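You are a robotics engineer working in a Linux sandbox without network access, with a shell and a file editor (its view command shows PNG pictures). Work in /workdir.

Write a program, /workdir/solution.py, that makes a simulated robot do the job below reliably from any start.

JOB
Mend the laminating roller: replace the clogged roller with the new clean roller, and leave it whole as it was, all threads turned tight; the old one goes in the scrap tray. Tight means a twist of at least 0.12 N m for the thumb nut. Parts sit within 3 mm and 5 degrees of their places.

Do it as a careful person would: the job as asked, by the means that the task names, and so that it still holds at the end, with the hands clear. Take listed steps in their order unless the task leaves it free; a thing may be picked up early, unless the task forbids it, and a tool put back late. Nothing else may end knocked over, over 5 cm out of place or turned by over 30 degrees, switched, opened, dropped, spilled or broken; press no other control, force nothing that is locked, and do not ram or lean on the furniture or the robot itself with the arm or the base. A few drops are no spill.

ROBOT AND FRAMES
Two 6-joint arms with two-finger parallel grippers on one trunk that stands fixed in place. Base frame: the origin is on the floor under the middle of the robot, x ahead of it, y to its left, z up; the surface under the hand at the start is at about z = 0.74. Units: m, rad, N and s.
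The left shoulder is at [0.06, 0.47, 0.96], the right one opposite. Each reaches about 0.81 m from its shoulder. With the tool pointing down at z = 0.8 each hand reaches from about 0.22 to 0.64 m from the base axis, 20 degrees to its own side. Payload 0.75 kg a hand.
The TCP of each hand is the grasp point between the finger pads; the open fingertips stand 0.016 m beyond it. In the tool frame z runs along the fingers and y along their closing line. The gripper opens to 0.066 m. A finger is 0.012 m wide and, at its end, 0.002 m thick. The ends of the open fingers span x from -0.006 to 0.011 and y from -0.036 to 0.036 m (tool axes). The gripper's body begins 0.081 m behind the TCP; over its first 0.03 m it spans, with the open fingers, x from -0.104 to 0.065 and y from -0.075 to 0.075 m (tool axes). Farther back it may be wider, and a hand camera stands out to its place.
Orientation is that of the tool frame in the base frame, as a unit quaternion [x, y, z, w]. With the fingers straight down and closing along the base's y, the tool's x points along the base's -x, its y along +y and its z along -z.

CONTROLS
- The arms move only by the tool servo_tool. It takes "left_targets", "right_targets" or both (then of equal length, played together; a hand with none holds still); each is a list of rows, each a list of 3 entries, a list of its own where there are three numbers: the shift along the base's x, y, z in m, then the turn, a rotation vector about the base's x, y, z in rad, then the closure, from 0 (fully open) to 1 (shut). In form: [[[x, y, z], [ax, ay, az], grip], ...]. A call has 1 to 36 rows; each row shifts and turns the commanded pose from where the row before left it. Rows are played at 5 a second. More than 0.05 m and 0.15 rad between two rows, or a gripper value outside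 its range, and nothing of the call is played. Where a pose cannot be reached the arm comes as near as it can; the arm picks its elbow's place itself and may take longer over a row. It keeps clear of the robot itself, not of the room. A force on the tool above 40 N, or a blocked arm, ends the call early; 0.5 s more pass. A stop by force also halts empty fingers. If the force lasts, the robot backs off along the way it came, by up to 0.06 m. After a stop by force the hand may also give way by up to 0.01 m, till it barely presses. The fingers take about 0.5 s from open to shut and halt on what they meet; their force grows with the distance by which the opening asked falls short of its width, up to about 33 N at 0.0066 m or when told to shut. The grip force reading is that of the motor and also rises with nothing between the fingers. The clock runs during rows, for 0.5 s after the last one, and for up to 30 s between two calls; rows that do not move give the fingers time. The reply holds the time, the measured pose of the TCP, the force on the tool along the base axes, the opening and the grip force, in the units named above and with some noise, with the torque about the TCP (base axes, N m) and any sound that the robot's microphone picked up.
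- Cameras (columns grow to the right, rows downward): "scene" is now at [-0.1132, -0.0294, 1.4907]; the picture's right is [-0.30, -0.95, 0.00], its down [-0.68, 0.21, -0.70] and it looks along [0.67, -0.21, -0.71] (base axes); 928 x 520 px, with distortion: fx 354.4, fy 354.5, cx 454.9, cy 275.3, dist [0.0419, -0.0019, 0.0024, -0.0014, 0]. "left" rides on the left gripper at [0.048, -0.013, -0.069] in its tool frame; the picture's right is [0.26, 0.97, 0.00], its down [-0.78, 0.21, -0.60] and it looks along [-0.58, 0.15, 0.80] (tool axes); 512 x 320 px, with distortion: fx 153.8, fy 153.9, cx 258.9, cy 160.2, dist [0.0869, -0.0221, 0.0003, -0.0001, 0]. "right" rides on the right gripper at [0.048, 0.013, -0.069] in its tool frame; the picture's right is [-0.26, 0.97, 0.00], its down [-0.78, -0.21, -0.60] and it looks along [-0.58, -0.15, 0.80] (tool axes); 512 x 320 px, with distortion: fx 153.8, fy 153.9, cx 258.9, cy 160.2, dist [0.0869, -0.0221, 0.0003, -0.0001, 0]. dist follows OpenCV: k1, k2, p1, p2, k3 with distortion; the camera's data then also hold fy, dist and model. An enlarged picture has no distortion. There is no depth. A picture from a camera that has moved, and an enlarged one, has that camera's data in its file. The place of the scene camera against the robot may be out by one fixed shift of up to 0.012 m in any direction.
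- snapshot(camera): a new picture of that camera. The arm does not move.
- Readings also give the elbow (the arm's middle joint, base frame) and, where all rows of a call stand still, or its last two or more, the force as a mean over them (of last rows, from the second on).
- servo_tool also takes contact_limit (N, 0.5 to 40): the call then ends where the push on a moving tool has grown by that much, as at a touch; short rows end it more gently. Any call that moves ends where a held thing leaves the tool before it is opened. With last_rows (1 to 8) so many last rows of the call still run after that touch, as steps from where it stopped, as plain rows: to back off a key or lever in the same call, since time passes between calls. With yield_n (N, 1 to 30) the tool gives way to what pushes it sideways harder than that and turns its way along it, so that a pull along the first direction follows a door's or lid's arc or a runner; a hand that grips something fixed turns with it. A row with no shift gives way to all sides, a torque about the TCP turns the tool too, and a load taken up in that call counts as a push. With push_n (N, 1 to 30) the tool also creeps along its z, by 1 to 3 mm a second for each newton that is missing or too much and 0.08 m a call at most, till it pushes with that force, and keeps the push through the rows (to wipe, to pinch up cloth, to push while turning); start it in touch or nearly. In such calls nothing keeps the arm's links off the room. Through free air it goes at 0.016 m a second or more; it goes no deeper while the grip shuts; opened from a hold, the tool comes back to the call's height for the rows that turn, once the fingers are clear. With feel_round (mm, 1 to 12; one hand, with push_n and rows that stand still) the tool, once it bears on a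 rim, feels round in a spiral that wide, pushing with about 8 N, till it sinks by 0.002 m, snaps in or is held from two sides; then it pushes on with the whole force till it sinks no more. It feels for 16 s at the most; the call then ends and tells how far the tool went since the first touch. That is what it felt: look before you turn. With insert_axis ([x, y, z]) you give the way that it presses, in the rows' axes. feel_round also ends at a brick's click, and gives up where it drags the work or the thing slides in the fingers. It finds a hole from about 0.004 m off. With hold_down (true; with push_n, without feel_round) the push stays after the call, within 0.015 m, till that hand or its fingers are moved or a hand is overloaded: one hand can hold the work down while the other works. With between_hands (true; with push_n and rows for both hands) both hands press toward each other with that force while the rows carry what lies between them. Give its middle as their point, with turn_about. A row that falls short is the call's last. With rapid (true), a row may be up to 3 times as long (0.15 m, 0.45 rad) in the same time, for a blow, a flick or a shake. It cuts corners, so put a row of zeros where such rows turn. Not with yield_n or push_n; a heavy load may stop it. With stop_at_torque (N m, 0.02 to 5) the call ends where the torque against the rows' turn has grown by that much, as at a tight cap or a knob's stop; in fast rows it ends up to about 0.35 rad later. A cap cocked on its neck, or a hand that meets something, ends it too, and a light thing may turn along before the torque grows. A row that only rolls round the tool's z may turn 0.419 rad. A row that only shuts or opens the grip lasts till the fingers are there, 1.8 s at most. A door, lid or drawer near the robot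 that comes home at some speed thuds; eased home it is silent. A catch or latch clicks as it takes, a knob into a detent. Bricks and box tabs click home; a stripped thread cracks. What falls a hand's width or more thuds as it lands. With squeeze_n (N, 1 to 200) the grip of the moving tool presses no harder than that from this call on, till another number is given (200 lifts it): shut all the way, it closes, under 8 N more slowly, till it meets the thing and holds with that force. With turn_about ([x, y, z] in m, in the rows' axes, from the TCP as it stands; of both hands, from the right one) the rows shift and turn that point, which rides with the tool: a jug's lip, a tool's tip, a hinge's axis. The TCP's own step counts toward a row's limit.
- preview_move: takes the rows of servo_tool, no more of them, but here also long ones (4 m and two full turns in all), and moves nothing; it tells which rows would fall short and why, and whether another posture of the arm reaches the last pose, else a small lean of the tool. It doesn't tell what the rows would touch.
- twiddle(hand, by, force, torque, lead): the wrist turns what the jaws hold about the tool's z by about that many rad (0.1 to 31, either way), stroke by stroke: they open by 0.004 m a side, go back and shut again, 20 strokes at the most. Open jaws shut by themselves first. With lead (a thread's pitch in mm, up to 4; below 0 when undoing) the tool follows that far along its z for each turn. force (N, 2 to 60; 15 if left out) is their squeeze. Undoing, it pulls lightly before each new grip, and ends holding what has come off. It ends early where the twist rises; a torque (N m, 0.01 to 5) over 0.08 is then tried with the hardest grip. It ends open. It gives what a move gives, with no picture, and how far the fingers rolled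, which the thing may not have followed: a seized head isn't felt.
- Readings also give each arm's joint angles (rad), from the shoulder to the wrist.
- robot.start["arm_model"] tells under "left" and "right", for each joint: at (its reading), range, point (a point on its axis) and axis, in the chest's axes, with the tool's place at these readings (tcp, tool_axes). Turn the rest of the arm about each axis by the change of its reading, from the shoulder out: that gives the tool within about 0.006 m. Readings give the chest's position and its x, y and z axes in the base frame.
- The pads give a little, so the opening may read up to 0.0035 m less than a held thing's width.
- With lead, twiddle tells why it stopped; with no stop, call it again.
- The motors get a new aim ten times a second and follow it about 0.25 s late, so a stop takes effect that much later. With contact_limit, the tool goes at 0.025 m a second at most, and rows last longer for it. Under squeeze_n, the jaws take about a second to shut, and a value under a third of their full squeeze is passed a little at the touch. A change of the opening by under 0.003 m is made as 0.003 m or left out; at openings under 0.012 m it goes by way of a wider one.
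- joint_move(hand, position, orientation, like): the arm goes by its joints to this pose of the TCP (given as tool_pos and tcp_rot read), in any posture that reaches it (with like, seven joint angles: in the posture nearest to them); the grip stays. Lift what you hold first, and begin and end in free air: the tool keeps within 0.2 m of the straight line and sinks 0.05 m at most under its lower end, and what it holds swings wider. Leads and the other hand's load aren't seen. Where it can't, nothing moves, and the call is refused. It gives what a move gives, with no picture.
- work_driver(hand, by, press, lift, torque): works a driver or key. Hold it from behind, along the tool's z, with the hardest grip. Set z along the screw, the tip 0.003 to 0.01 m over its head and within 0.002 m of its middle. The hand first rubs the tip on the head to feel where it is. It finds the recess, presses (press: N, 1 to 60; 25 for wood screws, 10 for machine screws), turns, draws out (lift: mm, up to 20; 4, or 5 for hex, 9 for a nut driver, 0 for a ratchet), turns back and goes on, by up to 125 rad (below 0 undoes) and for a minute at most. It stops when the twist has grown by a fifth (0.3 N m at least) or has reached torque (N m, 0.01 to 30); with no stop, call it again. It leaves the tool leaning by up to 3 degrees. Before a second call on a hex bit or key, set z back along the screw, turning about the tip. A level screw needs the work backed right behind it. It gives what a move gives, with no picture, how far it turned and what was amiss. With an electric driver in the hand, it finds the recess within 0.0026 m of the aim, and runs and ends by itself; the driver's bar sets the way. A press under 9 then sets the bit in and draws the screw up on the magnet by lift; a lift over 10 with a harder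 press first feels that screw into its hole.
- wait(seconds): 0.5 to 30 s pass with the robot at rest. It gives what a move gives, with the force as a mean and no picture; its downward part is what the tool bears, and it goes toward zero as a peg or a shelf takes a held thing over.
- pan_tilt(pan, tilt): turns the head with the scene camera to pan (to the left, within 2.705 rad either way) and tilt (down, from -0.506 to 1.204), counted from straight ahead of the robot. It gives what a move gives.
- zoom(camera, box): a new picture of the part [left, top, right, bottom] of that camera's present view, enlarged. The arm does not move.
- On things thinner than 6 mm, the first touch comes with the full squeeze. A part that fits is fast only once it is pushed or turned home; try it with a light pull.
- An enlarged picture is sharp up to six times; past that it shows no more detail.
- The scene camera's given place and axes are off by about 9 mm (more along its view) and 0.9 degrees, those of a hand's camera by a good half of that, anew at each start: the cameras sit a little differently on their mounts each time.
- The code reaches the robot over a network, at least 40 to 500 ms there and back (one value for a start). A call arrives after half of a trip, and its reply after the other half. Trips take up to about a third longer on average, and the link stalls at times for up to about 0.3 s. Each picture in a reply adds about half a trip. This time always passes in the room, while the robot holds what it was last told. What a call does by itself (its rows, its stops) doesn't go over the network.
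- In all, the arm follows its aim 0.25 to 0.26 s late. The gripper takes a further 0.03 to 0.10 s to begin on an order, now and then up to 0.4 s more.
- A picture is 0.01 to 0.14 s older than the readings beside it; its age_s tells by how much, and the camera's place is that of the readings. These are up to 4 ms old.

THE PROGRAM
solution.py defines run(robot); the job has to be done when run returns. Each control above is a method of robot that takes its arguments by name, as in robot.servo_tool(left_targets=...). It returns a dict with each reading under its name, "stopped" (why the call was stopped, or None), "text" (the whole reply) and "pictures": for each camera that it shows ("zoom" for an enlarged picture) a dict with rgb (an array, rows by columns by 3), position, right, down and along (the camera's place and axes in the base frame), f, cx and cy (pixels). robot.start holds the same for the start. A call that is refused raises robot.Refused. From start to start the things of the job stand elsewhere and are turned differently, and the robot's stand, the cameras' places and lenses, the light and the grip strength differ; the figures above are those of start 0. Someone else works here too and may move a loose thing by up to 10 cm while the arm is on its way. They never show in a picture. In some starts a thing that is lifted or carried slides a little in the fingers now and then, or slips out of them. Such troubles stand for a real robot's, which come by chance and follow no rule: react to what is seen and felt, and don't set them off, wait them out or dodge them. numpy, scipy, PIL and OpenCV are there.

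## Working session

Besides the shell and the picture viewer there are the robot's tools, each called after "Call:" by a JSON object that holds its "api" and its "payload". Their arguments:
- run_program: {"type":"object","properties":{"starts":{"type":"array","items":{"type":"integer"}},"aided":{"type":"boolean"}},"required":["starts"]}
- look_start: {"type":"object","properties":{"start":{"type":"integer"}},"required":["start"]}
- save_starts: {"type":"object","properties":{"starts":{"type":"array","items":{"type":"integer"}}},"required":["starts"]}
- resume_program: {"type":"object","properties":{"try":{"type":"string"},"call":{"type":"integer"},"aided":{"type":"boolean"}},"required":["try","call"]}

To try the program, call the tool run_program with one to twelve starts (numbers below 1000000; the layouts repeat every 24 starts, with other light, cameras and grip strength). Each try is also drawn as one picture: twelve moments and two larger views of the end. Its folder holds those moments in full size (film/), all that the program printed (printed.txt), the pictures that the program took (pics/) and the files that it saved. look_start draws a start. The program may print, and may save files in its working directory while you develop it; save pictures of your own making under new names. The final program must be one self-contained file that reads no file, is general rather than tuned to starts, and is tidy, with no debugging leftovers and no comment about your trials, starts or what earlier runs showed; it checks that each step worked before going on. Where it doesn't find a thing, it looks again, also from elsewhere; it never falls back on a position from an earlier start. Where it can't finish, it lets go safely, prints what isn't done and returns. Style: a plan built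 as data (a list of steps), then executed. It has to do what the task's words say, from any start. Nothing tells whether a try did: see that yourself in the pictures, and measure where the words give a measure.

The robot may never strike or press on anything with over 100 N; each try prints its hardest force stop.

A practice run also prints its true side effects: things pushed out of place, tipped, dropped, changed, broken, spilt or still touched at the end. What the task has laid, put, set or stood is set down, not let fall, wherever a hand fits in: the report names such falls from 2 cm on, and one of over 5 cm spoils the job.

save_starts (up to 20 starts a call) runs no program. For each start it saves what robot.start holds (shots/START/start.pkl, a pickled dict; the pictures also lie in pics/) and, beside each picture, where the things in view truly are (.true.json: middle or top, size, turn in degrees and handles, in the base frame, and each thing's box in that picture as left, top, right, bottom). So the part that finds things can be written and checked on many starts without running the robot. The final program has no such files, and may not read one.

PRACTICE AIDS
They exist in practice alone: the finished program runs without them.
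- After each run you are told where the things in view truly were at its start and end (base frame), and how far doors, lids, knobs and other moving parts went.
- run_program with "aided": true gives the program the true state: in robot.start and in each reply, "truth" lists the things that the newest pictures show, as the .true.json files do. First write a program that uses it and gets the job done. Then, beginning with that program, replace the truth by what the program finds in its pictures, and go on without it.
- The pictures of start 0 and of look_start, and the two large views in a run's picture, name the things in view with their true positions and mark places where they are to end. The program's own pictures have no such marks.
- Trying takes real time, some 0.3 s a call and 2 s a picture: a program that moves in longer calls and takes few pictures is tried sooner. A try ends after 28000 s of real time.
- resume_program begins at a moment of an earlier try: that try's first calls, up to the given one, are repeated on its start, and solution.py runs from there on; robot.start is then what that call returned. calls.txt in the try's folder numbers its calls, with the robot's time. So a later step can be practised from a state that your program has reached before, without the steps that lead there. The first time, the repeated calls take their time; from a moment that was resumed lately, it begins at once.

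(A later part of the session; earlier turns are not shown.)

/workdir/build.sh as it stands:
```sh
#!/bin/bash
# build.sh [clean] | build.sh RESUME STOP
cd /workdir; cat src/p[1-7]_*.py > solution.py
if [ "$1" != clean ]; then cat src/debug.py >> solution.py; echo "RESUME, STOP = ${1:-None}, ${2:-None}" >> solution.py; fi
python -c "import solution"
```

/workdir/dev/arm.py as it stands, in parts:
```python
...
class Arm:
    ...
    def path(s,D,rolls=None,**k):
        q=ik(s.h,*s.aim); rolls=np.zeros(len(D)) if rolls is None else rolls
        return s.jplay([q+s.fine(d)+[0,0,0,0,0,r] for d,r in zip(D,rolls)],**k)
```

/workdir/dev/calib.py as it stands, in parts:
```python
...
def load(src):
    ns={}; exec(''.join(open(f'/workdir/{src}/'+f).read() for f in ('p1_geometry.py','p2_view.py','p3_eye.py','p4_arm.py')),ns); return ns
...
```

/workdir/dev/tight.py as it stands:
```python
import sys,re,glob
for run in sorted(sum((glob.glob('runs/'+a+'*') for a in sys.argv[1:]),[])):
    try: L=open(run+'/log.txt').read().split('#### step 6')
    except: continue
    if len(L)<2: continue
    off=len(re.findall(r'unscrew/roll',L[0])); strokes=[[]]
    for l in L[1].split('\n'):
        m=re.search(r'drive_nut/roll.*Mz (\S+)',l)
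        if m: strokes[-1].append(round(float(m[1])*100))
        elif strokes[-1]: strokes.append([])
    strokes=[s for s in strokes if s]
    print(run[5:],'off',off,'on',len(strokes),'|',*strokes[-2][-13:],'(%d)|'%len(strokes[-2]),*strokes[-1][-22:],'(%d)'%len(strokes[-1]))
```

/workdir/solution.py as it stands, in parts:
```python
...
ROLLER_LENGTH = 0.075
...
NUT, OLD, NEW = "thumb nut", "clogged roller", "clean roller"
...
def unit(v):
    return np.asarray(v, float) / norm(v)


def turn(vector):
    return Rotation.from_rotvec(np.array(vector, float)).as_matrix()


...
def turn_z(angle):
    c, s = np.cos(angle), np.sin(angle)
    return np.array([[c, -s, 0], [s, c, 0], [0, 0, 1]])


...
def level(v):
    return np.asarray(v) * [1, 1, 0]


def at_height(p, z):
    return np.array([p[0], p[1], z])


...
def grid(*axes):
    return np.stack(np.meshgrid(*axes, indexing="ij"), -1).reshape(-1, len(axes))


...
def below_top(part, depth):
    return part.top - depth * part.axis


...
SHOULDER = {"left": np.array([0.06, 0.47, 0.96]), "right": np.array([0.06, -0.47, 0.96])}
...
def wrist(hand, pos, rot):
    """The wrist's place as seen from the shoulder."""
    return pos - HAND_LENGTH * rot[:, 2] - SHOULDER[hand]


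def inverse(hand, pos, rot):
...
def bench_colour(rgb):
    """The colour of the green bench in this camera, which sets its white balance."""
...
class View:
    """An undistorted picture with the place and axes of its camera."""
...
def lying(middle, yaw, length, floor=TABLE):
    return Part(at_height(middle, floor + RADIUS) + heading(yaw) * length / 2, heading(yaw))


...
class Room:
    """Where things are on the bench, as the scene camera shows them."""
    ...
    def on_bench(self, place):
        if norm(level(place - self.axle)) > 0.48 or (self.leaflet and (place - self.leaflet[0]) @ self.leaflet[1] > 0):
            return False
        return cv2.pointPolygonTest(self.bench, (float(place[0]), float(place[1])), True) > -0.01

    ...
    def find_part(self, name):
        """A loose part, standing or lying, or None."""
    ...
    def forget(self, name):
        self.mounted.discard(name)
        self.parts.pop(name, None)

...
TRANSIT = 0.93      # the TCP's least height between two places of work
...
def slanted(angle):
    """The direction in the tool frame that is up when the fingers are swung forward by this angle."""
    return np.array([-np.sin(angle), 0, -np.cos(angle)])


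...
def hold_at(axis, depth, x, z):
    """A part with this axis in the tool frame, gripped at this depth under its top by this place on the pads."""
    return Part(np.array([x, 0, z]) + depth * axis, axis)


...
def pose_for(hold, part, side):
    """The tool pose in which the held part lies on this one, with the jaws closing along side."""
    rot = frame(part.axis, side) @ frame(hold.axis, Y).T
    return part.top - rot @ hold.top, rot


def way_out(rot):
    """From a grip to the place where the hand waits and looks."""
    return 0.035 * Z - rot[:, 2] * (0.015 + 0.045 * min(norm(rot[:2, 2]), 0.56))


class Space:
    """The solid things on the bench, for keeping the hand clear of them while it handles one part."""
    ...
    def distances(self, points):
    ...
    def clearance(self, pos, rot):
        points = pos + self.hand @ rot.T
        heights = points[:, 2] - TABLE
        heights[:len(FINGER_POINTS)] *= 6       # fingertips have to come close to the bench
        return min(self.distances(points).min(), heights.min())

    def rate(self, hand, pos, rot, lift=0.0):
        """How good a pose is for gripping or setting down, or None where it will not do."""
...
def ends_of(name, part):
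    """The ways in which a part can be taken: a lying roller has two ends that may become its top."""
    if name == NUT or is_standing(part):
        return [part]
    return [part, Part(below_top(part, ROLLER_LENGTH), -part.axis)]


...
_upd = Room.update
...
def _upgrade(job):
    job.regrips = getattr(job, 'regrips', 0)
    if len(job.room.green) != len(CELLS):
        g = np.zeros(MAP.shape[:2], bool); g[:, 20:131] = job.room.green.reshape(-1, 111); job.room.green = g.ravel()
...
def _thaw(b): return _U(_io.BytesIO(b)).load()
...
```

```bash
cd /workdir; f=runs/047_start180/log.txt; grep -E '^  look' $f | cut -c1-190 | head -5; awk '/^9[3-9] /{p=1} p{print} /^112 /{exit}' $f | cut -c1-170 | sed -E 's/ +/ /g'; grep -E '^  rest|< grip|TROUBLE' $f | cut -c1-130; grep -c REPLAN runs/047_*/log.txt; python dev/tight.py 047
```

```text
  look 1 axle [418.7  70.2] tray [347.2 193.6] stand [509.2 189.4] {'clean': [500.0, 53.0, 778.0]}
  look 2 axle [423.7  65.8] tray [350.7 188.9] stand [514.2 185.1] {'clean': [504.0, 49.0, 778.0], 'thumb': [361.0, 78.0, 747.0]}
  look 3 axle [423.7  65.8] tray [350.7 188.9] stand [514.2 185.1] {'clean': [504.0, 49.0, 778.0], 'thumb': [361.0, 78.0, 747.0]}
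  look 4 axle [423.7  65.8] tray [350.7 188.9] stand [514.2 185.1] {'clean': [504.0, 49.0, 778.0], 'thumb': [362.0, 78.0, 747.0], 'clogg?': [351.0, 189.0, 782.0]}
  look 5 axle [423.7  65.8] tray [350.7 188.9] stand [514.2 185.1] {'clean': [504.0, 49.0, 778.0], 'thumb': [361.0, 78.0, 747.0], 'clogg?': [351.0, 189.0, 782.0]}
93 160 l regrip_nut/roll [423.8 65.4 877.5] F [2.9, -2.5, -0.6] Mz 0.02 w 0.0362 
> sight
 fit 15 ('brass',) off [-0.1 0.1 -0.7] top [ 0.1 -0.9 5.7] axis [ 0.5 0.2 -57.3] foot [-0. -1. 19.7] agree 0.77
 < sight [424.1 66.2 871.8] lean [1.1 1.8 0. ]
95 162 l regrip_nut/settle [424.2 66.4 875.7] F [2.7, -3.3, -0.9] Mz 0.05 w 0.0362 
96 163 l regrip_nut/settle [423.3 66.4 876.1] F [3.0, -3.1, -1.3] Mz 0.06 w 0.0362 
97 165 l regrip_nut/jaws [422.3 66.9 876.3] F [-1.8, 1.2, -0.7] Mz 0.05 w 0.0223 
98 168 l unscrew/roll [423.8 67. 878.9] F [2.5, -2.9, 1.1] Mz -0.03 w 0.0226 
99 170 l nut_is_fast/push [422.8 68.1 884.6] F [-0.4, 0.4, -2.0] Mz -0.03 w 0.0226 
100 172 l nut_is_fast/push [422.6 68.5 897.9] F [0.4, 0.3, -2.1] Mz -0.07 w 0.0 stopped in row 5 (left hand): the held thing left the tool; the commanded pose is now the
## TROUBLE in take_nut_off call 100 : stopped in row 5 (left hand): the held thing left the tool; the commanded pose is now the measured one
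101 174 l let_go/jaws [421.9 68.3 898.1] F [-0.2, -0.8, 0.5] Mz 0.03 w 0.047 
102 176 l let_go/move [421.9 66.1 965. ] F [-1.6, 1.4, -1.3] Mz 0.07 w 0.047 
103 184 l travel/move [ 328.8 468.5 1129.3] F [-3.4, -0.4, -2.1] Mz 0.06 w 0.047 
104 185 l travel/move [ 331.3 469. 1122.9] F [1.0, -1.3, 2.3] Mz 0.01 w 0.047 
105 186 l park/park [ 329.2 470.7 1115.7] F [-1.7, 1.1, -0.8] Mz -0.03 w 0.047 
106 188 l reach_nut/jaws [ 329.2 470.8 1115.7] F [-1.3, 0.9, -1.4] Mz -0.02 w 0.047 
107 195 l travel/move [420.1 66.6 919.2] F [-3.8, 4.0, -1.5] Mz 0.04 w 0.047 
108 197 l travel/move [426.1 65.7 899.6] F [1.2, -0.2, -0.2] Mz 0.01 w 0.047 
> sight
 fit 16 ('brass',) off None top None axis None foot None agree 0.00
## TROUBLE in take_nut_off call 109 : the nut does not show on the axle
110 199 l let_go/jaws [426. 65.8 899.6] F [0.6, -1.7, -0.1] Mz -0.04 w 0.047 
111 201 l let_go/move [424.7 68.2 949.1] F [-3.8, 4.7, -1.9] Mz -0.02 w 0.047 
112 209 l travel/move [ 326.5 469.6 1124.4] F [-2.9, -0.3, -1.7] Mz 0.03 w 0.047 
## TROUBLE in take_nut_off call 100 : stopped in row 5 (left hand): the held thing left the tool; the commanded pose is now the me
## TROUBLE in take_nut_off call 109 : the nut does not show on the axle
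  < grip left clogged roller tilt 0.45 axis [ 0.   0.  57.3] ok score 1.80 q [-43.3  33.   93.4 -24.5  29.8  43. ] offset [0.  0. 
  < grip left clean roller tilt 0.45 axis [ 0.   0.  57.3] ok score 0.24 q [-34.7  61.5  43.8 -28.6  69.7  87.3] offset [1.2 4.  6
  rest 33 ['1.15', '1.02', '0.73', '0.98'] (array([-8.1,  0.8, -0.2]), 'tilt 0')
  < grip left thumb nut tilt -0.30 axis [ 0.   0.  57.3] ok score 0.67 q [-59.6  45.1  80.7  17.9  58.1  65.7] offset [1.2 4.  5.1
  rest 36 ['1.14', '1.08', '0.79', '0.87'] (array([-4.3, -8.6, -1.1]), 'tilt 0')
  < grip left thumb nut tilt 0.00 axis [ 0.   0.  57.3] ok score 0.96 q [-60.   40.   89.   -2.8  49.3  -1.8] offset [1.2 4.  5.9]
runs/047_start146/log.txt:0
runs/047_start180/log.txt:0
runs/047_start189/log.txt:0
047_start146 off 8 on 8 | 4 7 11 8 7 5 10 17 17 23 24 21 31 (26)| 29 (1)
047_start180 off 8 on 9 | 6 5 19 20 28 (5)| 32 (1)
047_start189 off 8 on 8 | 8 6 6 8 8 12 21 29 (8)| 26 29 (2)
```

```bash
cd /workdir; ./build.sh clean; awk 'length>120' solution.py; tail -3 solution.py; md5sum solution.py; cp solution.py solution_048.py; rm -rf src_048; cp -r src src_048
```

```text
            print("Not done: " + "; ".join(title for title, _ in PLAN[index:]) + ".")
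            return
    print(f"Done: the clean roller is on, its nut tightened with {job.twist:.2f} N m; the old one is in the tray.")
92444ed274d35a9f7810bf5bd606c52b  solution.py
```

Call:
{"api": "run_program", "payload": {"starts": [192,193,194,195,196,197,198,199,200,201,202,203]}}

```text
start 192: the program ran to its end; ended at 670 s after 427 calls; force stops 0; side effects: none; picture: runs/048_start192/film.png
truly, at the start (base frame, m): clean roller middle [0.496, -0.131, 0.777], turned 160.0 degrees; thumb nut middle [0.425, -0.13, 0.853], turned -90.0 degrees; clogged roller middle [0.425, -0.13, 0.807], turned -90.0 degrees; scrap top [0.35, -0.01, 0.744], turned -90.0 degrees; scrap tray middle [0.35, -0.01, 0.756], turned -90.0 degrees; roller stand middle [0.515, -0.01, 0.755], turned -90.0 degrees; silicone cup middle [0.305, -0.59, 0.77], turned -90.0 degrees; gasket middle [0.465, -0.555, 0.749], turned -90.0 degrees; roller leaflet middle [0.677, -0.176, 0.873], turned -84.0 degrees
truly, at the end (base frame, m): clean roller middle [0.425, -0.13, 0.807], turned 148.0 degrees; thumb nut middle [0.425, -0.13, 0.853], turned 142.0 degrees; clogged roller middle [0.348, -0.007, 0.781], turned -146.0 degrees; scrap top [0.35, -0.01, 0.744], turned -90.0 degrees; rag middle [0.569, 0.499, 0.963], its own corners [[0.403, 0.668, 0.964], [0.401, 0.345, 0.963], [0.724, 0.336, 0.964], [0.726, 0.66, 0.963]], 100% lying open; top tool chest drawer middle [0.469, 0.55, 0.872], slid to 0.0 (shut 0.0, open 0.375); silicone cup middle [0.305, -0.59, 0.77], turned -90.0 degrees; second tool chest drawer middle [0.469, 0.55, 0.779], slid to 0.0 (shut 0.0, open 0.375); gasket middle [0.465, -0.555, 0.749], turned -90.0 degrees; vacuum gauge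 middle [0.303, -0.735, 0.776], turned -90.0 degrees
truly, parts that move: top tool chest drawer slides from 0 (shut) to 375 (open) mm: 0 at the start, 0 to 0 on the way, 0 at the end; second tool chest drawer slides from 0 (shut) to 375 (open) mm: 0 at the start, 0 to 0 on the way, 0 at the end
Done: the clean roller is on, its nut tightened with 0.22 N m; the old one is in the tray.

start 193: the program ran to its end; ended at 647 s after 467 calls; force stops 0; side effects: none; picture: runs/048_start193/film.png
truly, at the start (base frame, m): clean roller middle [0.544, 0.011, 0.777], turned 169.0 degrees; thumb nut middle [0.425, -0.03, 0.853], turned -90.0 degrees; clogged roller middle [0.425, -0.03, 0.807], turned -90.0 degrees; scrap top [0.35, 0.09, 0.744], turned -90.0 degrees; scrap tray middle [0.35, 0.09, 0.756], turned -90.0 degrees; roller stand middle [0.515, 0.09, 0.755], turned -90.0 degrees
truly, at the end (base frame, m): clean roller middle [0.425, -0.03, 0.807], turned 161.0 degrees; thumb nut middle [0.425, -0.03, 0.853], turned 163.0 degrees; clogged roller middle [0.347, 0.087, 0.781], turned -45.0 degrees; scrap top [0.35, 0.09, 0.744], turned -90.0 degrees; rag middle [0.569, 0.599, 0.963], its own corners [[0.403, 0.768, 0.964], [0.401, 0.445, 0.963], [0.724, 0.436, 0.964], [0.726, 0.76, 0.963]], 100% lying open; top tool chest drawer middle [0.469, 0.65, 0.872], slid to 0.0 (shut 0.0, open 0.375); silicone cup middle [0.305, -0.49, 0.77], turned -90.0 degrees; vacuum gauge middle [0.303, -0.635, 0.776], turned -90.0 degrees; gasket middle [0.465, -0.455, 0.749], turned -90.0 degrees; second tool chest drawer middle [0.469, 0.65, 0.779], slid to 0.0 (shut 0.0, open 0.375); vacuum pot middle [0.46, -0.66, 0.782], turned -90.0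 degrees; fittings board middle [0.303, -0.72, 0.749], turned -90.0 degrees
truly, parts that move: top tool chest drawer slides from 0 (shut) to 375 (open) mm: 0 at the start, 0 to 0 on the way, 0 at the end; second tool chest drawer slides from 0 (shut) to 375 (open) mm: 0 at the start, 0 to 0 on the way, 0 at the end
Done: the clean roller is on, its nut tightened with 0.25 N m; the old one is in the tray.

start 194: the program ran to its end; ended at 689 s after 425 calls; force stops 0; side effects: none; picture: runs/048_start194/film.png
truly, at the start (base frame, m): clean roller middle [0.485, 0.034, 0.777], turned 119.0 degrees; thumb nut middle [0.425, 0.07, 0.853], turned -90.0 degrees; clogged roller middle [0.425, 0.07, 0.807], turned -90.0 degrees; scrap top [0.336, 0.059, 0.744], turned -82.0 degrees; scrap tray middle [0.336, 0.059, 0.756], turned -82.0 degrees; silicone cup middle [0.305, -0.39, 0.77], turned -90.0 degrees; roller stand middle [0.515, 0.19, 0.755], turned -90.0 degrees; gasket middle [0.465, -0.355, 0.749], turned -90.0 degrees
truly, at the end (base frame, m): clean roller middle [0.425, 0.07, 0.807], turned 125.0 degrees; thumb nut middle [0.425, 0.07, 0.853], turned 146.0 degrees; clogged roller middle [0.343, 0.058, 0.781], turned -101.0 degrees; scrap top [0.336, 0.059, 0.744], turned -82.0 degrees; vacuum gauge middle [0.303, -0.535, 0.776], turned -90.0 degrees; silicone cup middle [0.305, -0.39, 0.77], turned -90.0 degrees; rag middle [0.569, 0.699, 0.963], its own corners [[0.403, 0.868, 0.964], [0.401, 0.545, 0.963], [0.724, 0.536, 0.964], [0.726, 0.86, 0.963]], 100% lying open; vacuum pot middle [0.46, -0.56, 0.782], turned -90.0 degrees; top tool chest drawer middle [0.469, 0.75, 0.872], slid to 0.0 (shut 0.0, open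 0.375); fittings board middle [0.303, -0.62, 0.749], turned -90.0 degrees; gasket middle [0.465, -0.355, 0.749], turned -90.0 degrees
truly, parts that move: top tool chest drawer slides from 0 (shut) to 375 (open) mm: 0 at the start, 0 to 0 on the way, 0 at the end
Done: the clean roller is on, its nut tightened with 0.32 N m; the old one is in the tray.

start 195: the program ran to its end; ended at 652 s after 427 calls; force stops 0; side effects: none; picture: runs/048_start195/film.png
truly, at the start (base frame, m): clean roller middle [0.493, 0.112, 0.777], turned 11.0 degrees; thumb nut middle [0.425, 0.07, 0.853], turned -90.0 degrees; clogged roller middle [0.425, 0.07, 0.807], turned -90.0 degrees; scrap top [0.328, 0.09, 0.744], turned 96.0 degrees; scrap tray middle [0.328, 0.09, 0.756], turned 96.0 degrees; roller stand middle [0.515, 0.19, 0.755], turned -90.0 degrees
truly, at the end (base frame, m): clean roller middle [0.425, 0.07, 0.807], turned 38.0 degrees; thumb nut middle [0.425, 0.07, 0.853], turned -44.0 degrees; clogged roller middle [0.335, 0.088, 0.781], turned -23.0 degrees; scrap top [0.328, 0.09, 0.744], turned 96.0 degrees; vacuum gauge middle [0.303, -0.535, 0.776], turned -90.0 degrees; silicone cup middle [0.305, -0.39, 0.77], turned -90.0 degrees; rag middle [0.569, 0.699, 0.963], its own corners [[0.404, 0.868, 0.964], [0.401, 0.545, 0.963], [0.724, 0.536, 0.964], [0.727, 0.86, 0.963]], 100% lying open; vacuum pot middle [0.46, -0.56, 0.782], turned -90.0 degrees; top tool chest drawer middle [0.469, 0.75, 0.872], slid to 0.0 (shut 0.0, open 0.375); fittings board middle [0.303, -0.62, 0.749], turned -90.0 degrees; gasket middle [0.465, -0.355, 0.749], turned -90.0 degrees
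truly, parts that move: top tool chest drawer slides from 0 (shut) to 375 (open) mm: 0 at the start, 0 to 0 on the way, 0 at the end
Done: the clean roller is on, its nut tightened with 0.31 N m; the old one is in the tray.

start 196: the program ran to its end; ended at 647 s after 451 calls; force stops 0; side effects: none; picture: runs/048_start196/film.png
truly, at the start (base frame, m): clean roller middle [0.381, 0.141, 0.777], turned -83.0 degrees; thumb nut middle [0.425, 0.07, 0.853], turned -90.0 degrees; clogged roller middle [0.425, 0.07, 0.807], turned -90.0 degrees; scrap top [0.546, 0.077, 0.744], turned -175.0 degrees; roller stand middle [0.515, 0.19, 0.755], turned -90.0 degrees; scrap tray middle [0.546, 0.077, 0.756], turned -175.0 degrees; roller leaflet middle [0.729, 0.04, 0.873], turned -90.0 degrees; silicone cup middle [0.305, -0.39, 0.77], turned -90.0 degrees
truly, at the end (base frame, m): clean roller middle [0.425, 0.07, 0.807], turned -49.0 degrees; thumb nut middle [0.425, 0.07, 0.853], turned 147.0 degrees; clogged roller middle [0.553, 0.073, 0.781], turned -82.0 degrees; scrap top [0.546, 0.077, 0.744], turned -175.0 degrees; vacuum gauge middle [0.303, -0.535, 0.776], turned -90.0 degrees; silicone cup middle [0.305, -0.39, 0.77], turned -90.0 degrees; rag middle [0.569, 0.699, 0.963], its own corners [[0.404, 0.868, 0.964], [0.401, 0.545, 0.963], [0.724, 0.536, 0.964], [0.727, 0.86, 0.963]], 100% lying open; vacuum pot middle [0.46, -0.56, 0.782], turned -90.0 degrees; top tool chest drawer middle [0.469, 0.75, 0.872], slid to 0.0 (shut 0.0, open 0.375); fittings board middle [0.303, -0.62, 0.749], turned -90.0 degrees; gasket middle [0.465, -0.355, 0.749], turned -90.0 degrees
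truly, parts that move: top tool chest drawer slides from 0 (shut) to 375 (open) mm: 0 at the start, 0 to 0 on the way, 0 at the end
Done: the clean roller is on, its nut tightened with 0.23 N m; the old one is in the tray.

start 197: the program ran to its end; ended at 744 s after 430 calls; force stops 0; side effects: none; picture: runs/048_start197/film.png
truly, at the start (base frame, m): clean roller middle [0.539, 0.0, 0.777], turned 158.0 degrees; thumb nut middle [0.425, -0.03, 0.853], turned -90.0 degrees; clogged roller middle [0.425, -0.03, 0.807], turned -90.0 degrees; scrap top [0.35, 0.09, 0.744], turned -90.0 degrees; scrap tray middle [0.35, 0.09, 0.756], turned -90.0 degrees; roller stand middle [0.515, 0.09, 0.755], turned -90.0 degrees; silicone cup middle [0.305, -0.49, 0.77], turned -90.0 degrees
truly, at the end (base frame, m): clean roller middle [0.425, -0.03, 0.807], turned 145.0 degrees; thumb nut middle [0.425, -0.03, 0.853], turned 153.0 degrees; clogged roller middle [0.354, 0.091, 0.781], turned -168.0 degrees; scrap top [0.35, 0.089, 0.744], turned -90.0 degrees; rag middle [0.569, 0.599, 0.963], its own corners [[0.403, 0.768, 0.964], [0.401, 0.445, 0.963], [0.724, 0.436, 0.964], [0.726, 0.76, 0.963]], 100% lying open; top tool chest drawer middle [0.469, 0.65, 0.872], slid to 0.0 (shut 0.0, open 0.375); silicone cup middle [0.305, -0.49, 0.77], turned -90.0 degrees; vacuum gauge middle [0.303, -0.635, 0.776], turned -90.0 degrees; gasket middle [0.465, -0.455, 0.749], turned -90.0 degrees; second tool chest drawer middle [0.469, 0.65, 0.779], slid to 0.0 (shut 0.0, open 0.375); vacuum pot middle [0.46, -0.66, 0.782], turned -90.0 degrees; fittings board middle [0.303, -0.72, 0.749], turned -90.0 degrees
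truly, parts that move: top tool chest drawer slides from 0 (shut) to 375 (open) mm: 0 at the start, 0 to 0 on the way, 0 at the end; second tool chest drawer slides from 0 (shut) to 375 (open) mm: 0 at the start, 0 to 0 on the way, 0 at the end
Done: the clean roller is on, its nut tightened with 0.22 N m; the old one is in the tray.

start 198: the program ran to its end; ended at 721 s after 457 calls; force stops 0; side effects: none; picture: runs/048_start198/film.png
truly, at the start (base frame, m): clean roller middle [0.399, -0.073, 0.777], turned -34.0 degrees; thumb nut middle [0.475, -0.08, 0.853], turned -90.0 degrees; clogged roller middle [0.475, -0.08, 0.807], turned -90.0 degrees; scrap top [0.4, 0.04, 0.744], turned -90.0 degrees; scrap tray middle [0.4, 0.04, 0.756], turned -90.0 degrees; roller stand middle [0.565, 0.04, 0.755], turned -90.0 degrees; silicone cup middle [0.355, -0.54, 0.77], turned -90.0 degrees; gasket middle [0.515, -0.505, 0.749], turned -90.0 degrees; roller leaflet middle [0.771, -0.171, 0.873], turned -87.0 degrees
truly, at the end (base frame, m): clean roller middle [0.475, -0.08, 0.807], turned -21.0 degrees; thumb nut middle [0.475, -0.08, 0.853], turned -120.0 degrees; clogged roller middle [0.4, 0.048, 0.781], turned -122.0 degrees; scrap top [0.4, 0.04, 0.744], turned -90.0 degrees; top tool chest drawer middle [0.519, 0.6, 0.872], slid to 0.0 (shut 0.0, open 0.375); rag middle [0.619, 0.549, 0.963], its own corners [[0.454, 0.718, 0.964], [0.451, 0.395, 0.963], [0.774, 0.386, 0.964], [0.777, 0.71, 0.963]], 100% lying open; silicone cup middle [0.355, -0.54, 0.77], turned -90.0 degrees; vacuum gauge middle [0.353, -0.685, 0.776], turned -90.0 degrees; second tool chest drawer middle [0.519, 0.6, 0.779], slid to 0.0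 (shut 0.0, open 0.375); gasket middle [0.515, -0.505, 0.749], turned -90.0 degrees
truly, parts that move: top tool chest drawer slides from 0 (shut) to 375 (open) mm: 0 at the start, 0 to 0 on the way, 0 at the end; second tool chest drawer slides from 0 (shut) to 375 (open) mm: 0 at the start, 0 to 0 on the way, 0 at the end
Trouble: the thumb nut slipped out of the fingers.
Done: the clean roller is on, its nut tightened with 0.27 N m; the old one is in the tray.

start 199: the program ran to its end; ended at 734 s after 407 calls; force stops 0; side effects: none; picture: runs/048_start199/film.png
truly, at the start (base frame, m): clean roller middle [0.48, -0.146, 0.777], turned 166.0 degrees; thumb nut middle [0.425, -0.13, 0.853], turned -90.0 degrees; clogged roller middle [0.425, -0.13, 0.807], turned -90.0 degrees; scrap top [0.35, -0.01, 0.744], turned -90.0 degrees; scrap tray middle [0.35, -0.01, 0.756], turned -90.0 degrees; roller stand middle [0.515, -0.01, 0.755], turned -90.0 degrees; roller leaflet middle [0.693, -0.203, 0.873], turned -84.0 degrees
truly, at the end (base frame, m): clean roller middle [0.425, -0.13, 0.807], turned 98.0 degrees; thumb nut middle [0.425, -0.13, 0.853], turned -69.0 degrees; clogged roller middle [0.357, -0.014, 0.781], turned -137.0 degrees; scrap top [0.35, -0.01, 0.744], turned -90.0 degrees; rag middle [0.569, 0.499, 0.963], its own corners [[0.404, 0.668, 0.964], [0.401, 0.345, 0.963], [0.724, 0.336, 0.964], [0.727, 0.66, 0.963]], 100% lying open; top tool chest drawer middle [0.469, 0.55, 0.872], slid to 0.0 (shut 0.0, open 0.375); silicone cup middle [0.305, -0.59, 0.77], turned -90.0 degrees; second tool chest drawer middle [0.469, 0.55, 0.779], slid to 0.0 (shut 0.0, open 0.375); gasket middle [0.465,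 -0.555, 0.749], turned -90.0 degrees; vacuum gauge middle [0.303, -0.735, 0.776], turned -90.0 degrees
truly, parts that move: top tool chest drawer slides from 0 (shut) to 375 (open) mm: 0 at the start, 0 to 0 on the way, 0 at the end; second tool chest drawer slides from 0 (shut) to 375 (open) mm: 0 at the start, 0 to 0 on the way, 0 at the end
Done: the clean roller is on, its nut tightened with 0.23 N m; the old one is in the tray.

start 200: the program ran to its end; ended at 630 s after 421 calls; force stops 0; side effects: none; picture: runs/048_start200/film.png
truly, at the start (base frame, m): clean roller middle [0.504, -0.181, 0.777], turned 94.0 degrees; thumb nut middle [0.525, -0.13, 0.853], turned -90.0 degrees; clogged roller middle [0.525, -0.13, 0.807], turned -90.0 degrees; scrap top [0.45, -0.01, 0.744], turned -90.0 degrees; scrap tray middle [0.45, -0.01, 0.756], turned -90.0 degrees
truly, at the end (base frame, m): clean roller middle [0.525, -0.13, 0.807], turned -113.0 degrees; thumb nut middle [0.525, -0.13, 0.853], turned 143.0 degrees; clogged roller middle [0.455, -0.013, 0.781], turned -124.0 degrees; scrap top [0.45, -0.01, 0.744], turned -90.0 degrees; top tool chest drawer middle [0.569, 0.55, 0.872], slid to 0.0 (shut 0.0, open 0.375); rag middle [0.669, 0.499, 0.963], its own corners [[0.504, 0.668, 0.964], [0.501, 0.345, 0.963], [0.824, 0.336, 0.964], [0.827, 0.66, 0.963]], 100% lying open; silicone cup middle [0.405, -0.59, 0.77], turned -90.0 degrees; second tool chest drawer middle [0.569, 0.55, 0.779], slid to 0.0 (shut 0.0, open 0.375); vacuum gauge middle [0.403, -0.735, 0.776], turned -90.0 degrees; gasket middle [0.565, -0.555, 0.749], turned -90.0 degrees
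truly, parts that move: top tool chest drawer slides from 0 (shut) to 375 (open) mm: 0 at the start, 0 to 0 on the way, 0 at the end; second tool chest drawer slides from 0 (shut) to 375 (open) mm: 0 at the start, 0 to 0 on the way, 0 at the end
Trouble: no hand can get at the clean roller.
Done: the clean roller is on, its nut tightened with 0.23 N m; the old one is in the tray.

start 201: the program ran to its end; ended at 990 s after 582 calls; force stops 0; side effects: none; picture: runs/048_start201/film.png
truly, at the start (base frame, m): clean roller middle [0.568, 0.041, 0.752], turned 31.0 degrees; thumb nut middle [0.425, -0.03, 0.853], turned -90.0 degrees; clogged roller middle [0.425, -0.03, 0.807], turned -90.0 degrees; scrap top [0.394, 0.074, 0.744], turned -171.0 degrees; scrap tray middle [0.394, 0.074, 0.756], turned -171.0 degrees; roller stand middle [0.525, 0.108, 0.755], turned -67.0 degrees; roller leaflet middle [0.708, -0.038, 0.873], turned -85.0 degrees
truly, at the end (base frame, m): clean roller middle [0.425, -0.03, 0.807], turned 14.0 degrees; thumb nut middle [0.425, -0.03, 0.853], turned 156.0 degrees; clogged roller middle [0.392, 0.07, 0.781], turned -128.0 degrees; scrap top [0.394, 0.074, 0.744], turned -170.0 degrees; rag middle [0.569, 0.599, 0.963], its own corners [[0.403, 0.768, 0.964], [0.401, 0.445, 0.963], [0.724, 0.436, 0.964], [0.726, 0.76, 0.963]], 100% lying open; top tool chest drawer middle [0.469, 0.65, 0.872], slid to 0.0 (shut 0.0, open 0.375); silicone cup middle [0.305, -0.49, 0.77], turned -90.0 degrees; vacuum gauge middle [0.303, -0.635, 0.776], turned -90.0 degrees; gasket middle [0.465, -0.455, 0.749], turned -90.0 degrees; second tool chest drawer middle [0.469, 0.65, 0.779], slid to 0.0 (shut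 0.0, open 0.375); vacuum pot middle [0.46, -0.66, 0.782], turned -90.0 degrees
truly, parts that move: top tool chest drawer slides from 0 (shut) to 375 (open) mm: 0 at the start, 0 to 0 on the way, 0 at the end; second tool chest drawer slides from 0 (shut) to 375 (open) mm: 0 at the start, 0 to 0 on the way, 0 at the end
Trouble: the clean roller slipped out of the fingers.
Done: the clean roller is on, its nut tightened with 0.21 N m; the old one is in the tray.

start 202: the program ran to its end; ended at 636 s after 430 calls; force stops 0; side effects: none; picture: runs/048_start202/film.png
truly, at the start (base frame, m): clean roller middle [0.514, -0.145, 0.777], turned -137.0 degrees; thumb nut middle [0.425, -0.08, 0.853], turned -90.0 degrees; clogged roller middle [0.425, -0.08, 0.807], turned -90.0 degrees; scrap top [0.35, 0.04, 0.744], turned -90.0 degrees; scrap tray middle [0.35, 0.04, 0.756], turned -90.0 degrees; roller stand middle [0.515, 0.04, 0.755], turned -90.0 degrees; gasket middle [0.465, -0.505, 0.749], turned -90.0 degrees; silicone cup middle [0.305, -0.54, 0.77], turned -90.0 degrees; roller leaflet middle [0.696, -0.07, 0.873], turned -89.0 degrees
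truly, at the end (base frame, m): clean roller middle [0.425, -0.08, 0.807], turned -171.0 degrees; thumb nut middle [0.425, -0.08, 0.853], turned 147.0 degrees; clogged roller middle [0.353, 0.041, 0.781], turned -137.0 degrees; scrap top [0.35, 0.04, 0.744], turned -90.0 degrees; rag middle [0.569, 0.549, 0.963], its own corners [[0.403, 0.718, 0.964], [0.401, 0.395, 0.963], [0.724, 0.386, 0.964], [0.726, 0.71, 0.963]], 100% lying open; top tool chest drawer middle [0.469, 0.6, 0.872], slid to 0.0 (shut 0.0, open 0.375); silicone cup middle [0.305, -0.54, 0.77], turned -90.0 degrees; second tool chest drawer middle [0.469, 0.6, 0.779], slid to 0.0 (shut 0.0, open 0.375); gasket middle [0.465, -0.505, 0.749], turned -90.0 degrees; vacuum gauge middle [0.303, -0.685, 0.776], turned -90.0 degrees; vacuum pot middle [0.46, -0.71, 0.782], turned -90.0 degrees
truly, parts that move: top tool chest drawer slides from 0 (shut) to 375 (open) mm: 0 at the start, 0 to 0 on the way, 0 at the end; second tool chest drawer slides from 0 (shut) to 375 (open) mm: 0 at the start, 0 to 0 on the way, 0 at the end
Done: the clean roller is on, its nut tightened with 0.29 N m; the old one is in the tray.

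start 203: the program ran to its end; ended at 353 s after 214 calls; force stops 0; side effects: none; picture: runs/048_start203/film.png
truly, at the start (base frame, m): clean roller middle [0.575, -0.006, 0.777], turned -114.0 degrees; thumb nut middle [0.425, -0.03, 0.853], turned -90.0 degrees; clogged roller middle [0.425, -0.03, 0.807], turned -90.0 degrees; scrap top [0.35, 0.09, 0.744], turned -90.0 degrees; scrap tray middle [0.35, 0.09, 0.756], turned -90.0 degrees; roller stand middle [0.515, 0.09, 0.755], turned -90.0 degrees
truly, at the end (base frame, m): clean roller middle [0.559, -0.056, 0.752], turned 38.0 degrees; thumb nut middle [0.369, -0.308, 0.747], turned -50.0 degrees; clogged roller middle [0.357, 0.097, 0.781], turned -157.0 degrees; scrap top [0.351, 0.091, 0.744], turned -90.0 degrees; rag middle [0.569, 0.599, 0.963], its own corners [[0.404, 0.768, 0.964], [0.401, 0.445, 0.963], [0.724, 0.436, 0.964], [0.727, 0.76, 0.963]], 100% lying open; top tool chest drawer middle [0.469, 0.65, 0.872], slid to 0.0 (shut 0.0, open 0.375); silicone cup middle [0.305, -0.49, 0.77], turned -90.0 degrees; vacuum gauge middle [0.303, -0.635, 0.776], turned -90.0 degrees; gasket middle [0.465, -0.455, 0.749], turned -90.0 degrees; second tool chest drawer middle [0.469, 0.65, 0.779], slid to 0.0 (shut 0.0, open 0.375); vacuum pot middle [0.46, -0.66, 0.782], turned -90.0 degrees; fittings board middle [0.303, -0.72, 0.749], turned -90.0 degrees
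truly, parts that move: top tool chest drawer slides from 0 (shut) to 375 (open) mm: 0 at the start, 0 to 0 on the way, 0 at the end; second tool chest drawer slides from 0 (shut) to 375 (open) mm: 0 at the start, 0 to 0 on the way, 0 at the end
Trouble: the clean roller slipped out of the fingers.
Trouble: no hand can get at the clean roller.
Trouble: no hand can get at the clean roller.
Trouble: no hand can get at the clean roller.
Trouble: no hand can get at the clean roller.
Trouble: no hand can get at the clean roller.
Trouble: no hand can get at the clean roller.
Trouble: no hand can get at the clean roller.
Trouble: no hand can get at the clean roller.
Trouble: no hand can get at the clean roller.
Trouble: no hand can get at the clean roller.
Trouble: no hand can get at the clean roller.
Trouble: no hand can get at the clean roller.
Trouble: no hand can get at the clean roller.
Trouble: no hand can get at the clean roller.
Not done: slide the clean roller on the axle; screw the thumb nut on and tighten it; clear the hands and check the work.
```

```bash
cd /workdir; ls runs/048_start203/pics | grep png | tail -22 | tr '\n' ' '; tail -32 runs/048_start203/calls.txt | head -8; f=$(ls runs/048_start203/pics/*zoom.png | tail -2 | head -1); cp $f /tmp/z203.png; cat dev/reachmap.py | head -40
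```

```text
228_zoom.png 229_zoom.png 230_zoom.png 231_zoom.png 232_zoom.png 233_zoom.png 234_zoom.png 235_zoom.png 236_zoom.png 237_zoom.png 238_zoom.png 239_zoom.png 240_zoom.png 241_zoom.png 242_zoom.png 243_zoom.png 244_zoom.png 245_zoom.png 246_zoom.png 247_zoom.png 249_zoom.png 250_zoom.png 183 329.1 s servo_tool
184 330.0 s joint_move
185 330.2 s zoom
186 330.8 s zoom
187 332.0 s zoom
188 332.4 s zoom
189 333.6 s zoom
190 334.0 s zoom
import sys,pickle,glob; sys.path.insert(0,'/workdir')
import solution as S
from solution import *
for f in sys.argv[1:]:
    job=S._thaw(pickle.load(open(f'runs/{f}/step6.pkl','rb'))['job']); S._upgrade(job); room=job.room
    sp=Space(room,NUT)
    print(f, (room.axle*1000).round(), 'leaflet x %.3f'%room.leaflet[0][0])
    for dx in np.arange(.12,-.121,-.02):
        row=''; row2=''
        for dy in np.arange(.12,-.121,-.02):
            p=room.axle+[dx,dy,0]
            if sp.distances(at_height(p,TABLE+.005)[None])[0]<.005 or not room.on_bench(p): row+='# '; row2+='# '; continue
            ok=lambda part,H: any(sp.stance(a.hand,h,[part]) for h in H for a in job.arms)
            row+='. ' if ok(resting_nut(p,Z),NUT_HOLDS[:9]) else 'X '
            row2+='%d '%sum(ok(resting_nut(p,heading(y)),NUT_HOLDS[3::2]) for y in np.arange(8)*np.pi/4)
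        print(row,'   ',row2)
```

View /tmp/z203.png

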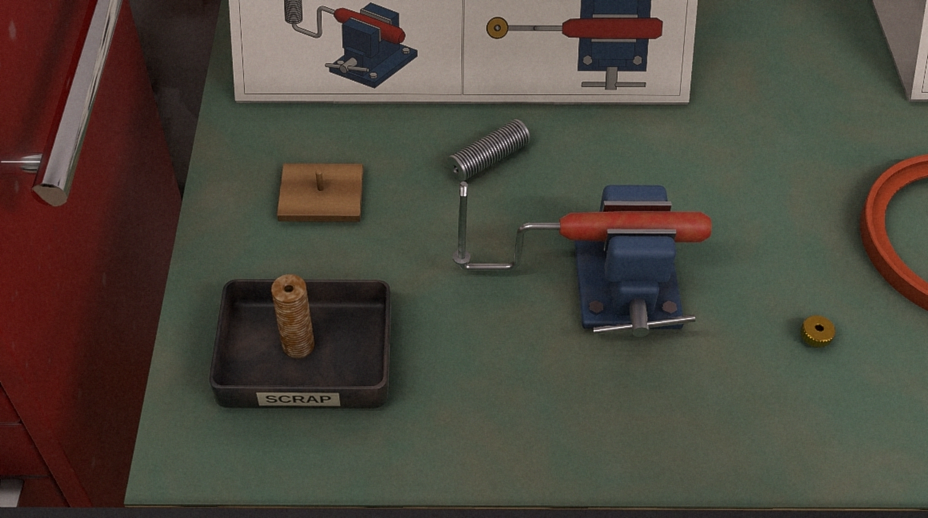

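```bash
cd /workdir; ./build.sh None None; cat > dev/far.py <<'E'
import sys,json,cv2,glob,numpy as np
sys.path.insert(0,'/workdir')
import solution as S
from solution import *
np.set_printoptions(precision=3,suppress=True,linewidth=200)
def room_of(run):
    p=f'runs/{run}/pics/'; bench=bench_colour(cv2.imread(sorted(glob.glob(p+'*_scene.png'))[1])[...,::-1])
    zs=sorted(glob.glob(p+'*_zoom.json')); room=Room()
    for f in (zs[0],zs[-2]):
        j=json.load(open(f)); j['rgb']=cv2.imread(f[:-4]+'png')[...,::-1].copy()
        S._upd(room,View(j,np.array(j['position']),np.array([j['right'],j['down'],j['along']]),bench))
        room.forget(NUT); room.forget(OLD)
    room.parts[NEW]=room.find_part(NEW); return room
def why(sp,hand,pos,rot):
    q=inverse(hand,pos,rot); w=pos+way_out(rot)
    return dict(stretch=norm(wrist(hand,pos,rot)),q1=q[1],q3=q[3],q4=q[4],q5=q[5],room=min(sp.clearance(p,rot) for p in (pos,w,at_height(w,TRANSIT))))
if __name__=='__main__':
    room=room_of('048_start203'); part=room.parts[NEW]; print(room.axle,part,room.leaflet)
    sp=Space(room,NEW,margin=0.0001)
    for hand in SHOULDER:
        for a,depth in [(1.57,.037),(1.57,.015),(1.2,.018),(0.9,.018),(0.75,.018),(0.6,.018)]:
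            hold=hold_at(slanted(a),depth,.002,.008 if a<1.3 else .011); best=[]
            for e in ends_of(NEW,part):
                flat=unit(np.cross(Z,e.axis))
                for r,s in product((0,.15,-.15,.28,-.28),(1,-1)):
                    pos,rot=pose_for(hold,e,turn(e.axis*r)@flat*s)
                    if rot[2,2]<0: best.append((why(sp,hand,pos,rot),r))
            d,r=min(best,key=lambda b:b[0]['stretch']); print(hand,a,depth,r,{k:round(float(v),3) for k,v in d.items()})
E
python dev/far.py
```

```text
[ 0.459 -0.018  0.   ] Part(top=array([ 0.577, -0.016,  0.752]), axis=array([-0.62 ,  0.784,  0.   ])) (array([ 0.675, -0.018,  0.74 ]), array([1., 0., 0.]))
left 1.57 0.037 -0.28 {'stretch': 0.738, 'q1': 1.365, 'q3': 0.28, 'q4': 1.531, 'q5': -3.089, 'room': 0.008}
left 1.57 0.015 -0.28 {'stretch': 0.716, 'q1': 1.365, 'q3': 0.28, 'q4': 1.53, 'q5': -3.087, 'room': 0.008}
left 1.2 0.018 -0.28 {'stretch': 0.645, 'q1': 1.392, 'q3': 0.255, 'q4': 1.131, 'q5': -3.074, 'room': -0.013}
left 0.9 0.018 -0.28 {'stretch': 0.594, 'q1': 1.269, 'q3': 0.276, 'q4': 0.599, 'q5': -3.117, 'room': -0.011}
left 0.75 0.018 -0.28 {'stretch': 0.575, 'q1': 1.183, 'q3': 0.377, 'q4': 0.286, 'q5': 3.062, 'room': -0.009}
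left 0.6 0.018 -0.28 {'stretch': 0.56, 'q1': 1.16, 'q3': 1.43, 'q4': 0.048, 'q5': 2.017, 'room': -0.025}
right 1.57 0.037 -0.28 {'stretch': 0.628, 'q1': 1.366, 'q3': -0.001, 'q4': 1.267, 'q5': -1.569, 'room': 0.008}
right 1.57 0.015 -0.28 {'stretch': 0.629, 'q1': 1.366, 'q3': -0.011, 'q4': 1.267, 'q5': -1.533, 'room': 0.008}
right 1.2 0.018 -0.28 {'stretch': 0.641, 'q1': 1.393, 'q3': -0.421, 'q4': 1.322, 'q5': -1.305, 'room': -0.013}
right 0.9 0.018 -0.28 {'stretch': 0.661, 'q1': 1.437, 'q3': -0.722, 'q4': 1.428, 'q5': -1.156, 'room': -0.011}
right 0.75 0.018 -0.28 {'stretch': 0.674, 'q1': 1.466, 'q3': -0.86, 'q4': 1.494, 'q5': -1.098, 'room': -0.009}
right 0.6 0.018 -0.28 {'stretch': 0.688, 'q1': 1.498, 'q3': -0.99, 'q4': 1.565, 'q5': -1.052, 'room': -0.025}
```

```bash
cd /workdir; sed -i "s/room=room_of('048_start203'); part/room=room_of('048_start203'); room.shift(np.array([.425,-.03,0])-room.axle); part/" dev/far.py; python dev/far.py; python - <<'E'
import sys; sys.path.insert(0,'/workdir')
import pickle
d=pickle.load(open('/workdir/shots/11/start.pkl','rb'))
print(d['arm_model']['right'])
E
```

```text
[ 0.425 -0.03   0.   ] Part(top=array([ 0.543, -0.028,  0.752]), axis=array([-0.62 ,  0.784,  0.   ])) (array([ 0.641, -0.03 ,  0.74 ]), array([1., 0., 0.]))
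left 1.57 0.037 -0.28 {'stretch': 0.725, 'q1': 1.365, 'q3': 0.28, 'q4': 1.543, 'q5': -3.133, 'room': 0.008}
left 1.57 0.015 -0.28 {'stretch': 0.703, 'q1': 1.365, 'q3': 0.28, 'q4': 1.543, 'q5': -3.133, 'room': 0.008}
left 1.2 0.018 -0.28 {'stretch': 0.632, 'q1': 1.393, 'q3': 0.276, 'q4': 1.144, 'q5': -3.13, 'room': -0.013}
left 0.9 0.018 -0.28 {'stretch': 0.58, 'q1': 1.175, 'q3': 0.39, 'q4': 0.521, 'q5': 3.01, 'room': -0.011}
left 0.75 0.018 -0.28 {'stretch': 0.56, 'q1': 1.118, 'q3': 0.647, 'q4': 0.247, 'q5': 2.754, 'room': -0.009}
left 0.6 0.018 -0.28 {'stretch': 0.545, 'q1': 1.106, 'q3': 2.093, 'q4': 0.113, 'q5': 1.318, 'room': -0.025}
right 1.57 0.037 0.28 {'stretch': 0.594, 'q1': 1.188, 'q3': -0.003, 'q4': 1.084, 'q5': 1.584, 'room': 0.008}
right 1.57 0.015 0.28 {'stretch': 0.595, 'q1': 1.189, 'q3': 0.009, 'q4': 1.086, 'q5': 1.543, 'room': 0.008}
right 1.2 0.018 0.28 {'stretch': 0.606, 'q1': 1.395, 'q3': 0.421, 'q4': 1.318, 'q5': 1.309, 'room': -0.013}
right 0.9 0.018 0.28 {'stretch': 0.626, 'q1': 1.442, 'q3': 0.723, 'q4': 1.424, 'q5': 1.153, 'room': -0.036}
right 0.75 0.018 0.28 {'stretch': 0.639, 'q1': 1.472, 'q3': 0.86, 'q4': 1.491, 'q5': 1.093, 'room': -0.053}
right 0.6 0.018 0.28 {'stretch': 0.654, 'q1': 1.506, 'q3': 0.99, 'q4': 1.564, 'q5': 1.044, 'room': -0.069}
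{'at': [0.89989, 0.25464, 0.0, 1.40255, 0.00192, 1.50552, 0.89326], 'range': [[-3.05433, 3.05433], [-1.81514, 1.22173], [0.0, 0.0], [0.03491, 3.10669], [-3.05433, 3.05433], [-1.8326, 2.19911], [-3.05433, 3.05433]], 'point': [[0.06, -0.47, -0.048], [0.06, -0.47, 0.0], [0.06, -0.47, 0.0], [0.1428, -0.3657, 0.2753], [0.2667, -0.2096, 0.2581], [0.3286, -0.1316, 0.2494], [0.3271, -0.1332, 0.1447]], 'axis': [[0.0, 0.0, 1.0], [-0.7832, 0.6217, 0.0], [0.0, 0.0, 0.0], [-0.7832, 0.6217, 0.0], [0.6194, 0.7803, -0.0863], [-0.7831, 0.6218, 0.0018], [-0.0146, -0.0154, -0.9998]], 'slides': [False, False, False, False, False, False, False], 'tcp': [0.3258, -0.1347, 0.0497], 'tool_axes': [[-0.9999, -0.0056, 0.0139], [-0.0058, 0.9999, -0.0153], [-0.0138, -0.0154, -0.9998]]}
```

```bash
cd /workdir; cat > dev/lyingmap.py <<'E'
import sys,pickle,glob; sys.path.insert(0,'/workdir')
import solution as S
from solution import *
from multiprocessing import Pool
def ok(sp,part,holds,rolls):
    for e in ends_of(NEW,part):
        flat=unit(np.cross(Z,e.axis))
        for hold,r,s in product(holds,rolls,(1,-1)):
            pos,rot=pose_for(hold,e,turn(e.axis*r)@flat*s)
            if rot[2,2]<0 and any(sp.rate(h,pos,rot) is not None for h in SHOULDER): return True
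    return False
R0=(0,.15,-.15,.28,-.28)
BASE=[hold_at(slanted(a),.018,.002,.008) for a in (1.05,1.2,.9)]+[hold_at(slanted(a),d,.002,.011) for a,d in grid([1.2,1.4,1.6,1.8],[.015,.037,.06])]
FAM={'lean back':([hold_at(slanted(a),.06,.002,.011) for a in (2.0,2.15,2.3,2.45)],R0),
     'lean fwd':([hold_at(slanted(a),d,.002,.011) for a,d in grid([1.05,.9,.75],[.015,.06])],R0),
     'roll.4':([hold_at(slanted(a),d,.003,.0135) for a,d in grid([1.4,1.6,1.8],[.015,.037,.06])],(.4,-.4)),
     'back+roll':([hold_at(slanted(a),.06,.002,.0135) for a in (2.0,2.15,2.3)],(.28,-.28,.4,-.4)),
     'skew':([hold_at(turn_z(y)@slanted(a),d,.002,.011) for a,d,y in grid([1.2,1.6,1.9,2.2],[.015,.06],[.3,-.3,.55,-.55])],(0,.28,-.28))}
def job(f):
    job=S._thaw(pickle.load(open(f,'rb'))['job']); S._upgrade(job); room=job.room
    sp=Space(room,NEW,margin=.0001); rng=np.random.default_rng(int(f.split('start')[1].split('/')[0])); out=[]
    start=room.parts[NEW].top if NEW in room.parts else room.axle
    while len(out)<40:
        p=room.axle+level(start-room.axle)*rng.random()+level(rng.normal(0,.06,3)); part=lying(p,rng.random()*np.pi,ROLLER_LENGTH)
        pts=np.array([below_top(part,d) for d in np.linspace(0,.075,7)])
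        if sp.distances(pts).min()<.012 or not all(room.on_bench(q) for q in pts): continue
        b=ok(sp,part,BASE,R0); out.append([b]+[b or ok(sp,part,*FAM[k]) for k in FAM])
    return out
if __name__=='__main__':
    fs=sorted(glob.glob('runs/04[12]_*/step5.pkl'))
    with Pool(2) as p: r=np.array(sum(p.map(job,fs,1),[]))
    print(len(r),'no grip now %.3f'%(1-r[:,0].mean()))
    for i,k in enumerate(FAM,1): print(k,'%.3f'%(1-r[:,i].mean()))
    print('all but skew %.3f'%(1-r[:,:5].any(1).mean()),'back, roll %.3f'%(1-r[:,[1,3]].any(1).mean()),'back, skew %.3f'%(1-r[:,[1,5]].any(1).mean()),'all %.3f'%(1-r.any(1).mean()))
E
time OMP_NUM_THREADS=1 OPENBLAS_NUM_THREADS=1 python dev/lyingmap.py
```

```text
960 no grip now 0.150
lean back 0.123
lean fwd 0.135
roll.4 0.107
back+roll 0.124
skew 0.062
all but skew 0.080 back, roll 0.088 back, skew 0.056 all 0.046
real	0m32.823s
user	0m59.116s
sys	0m1.105s
```

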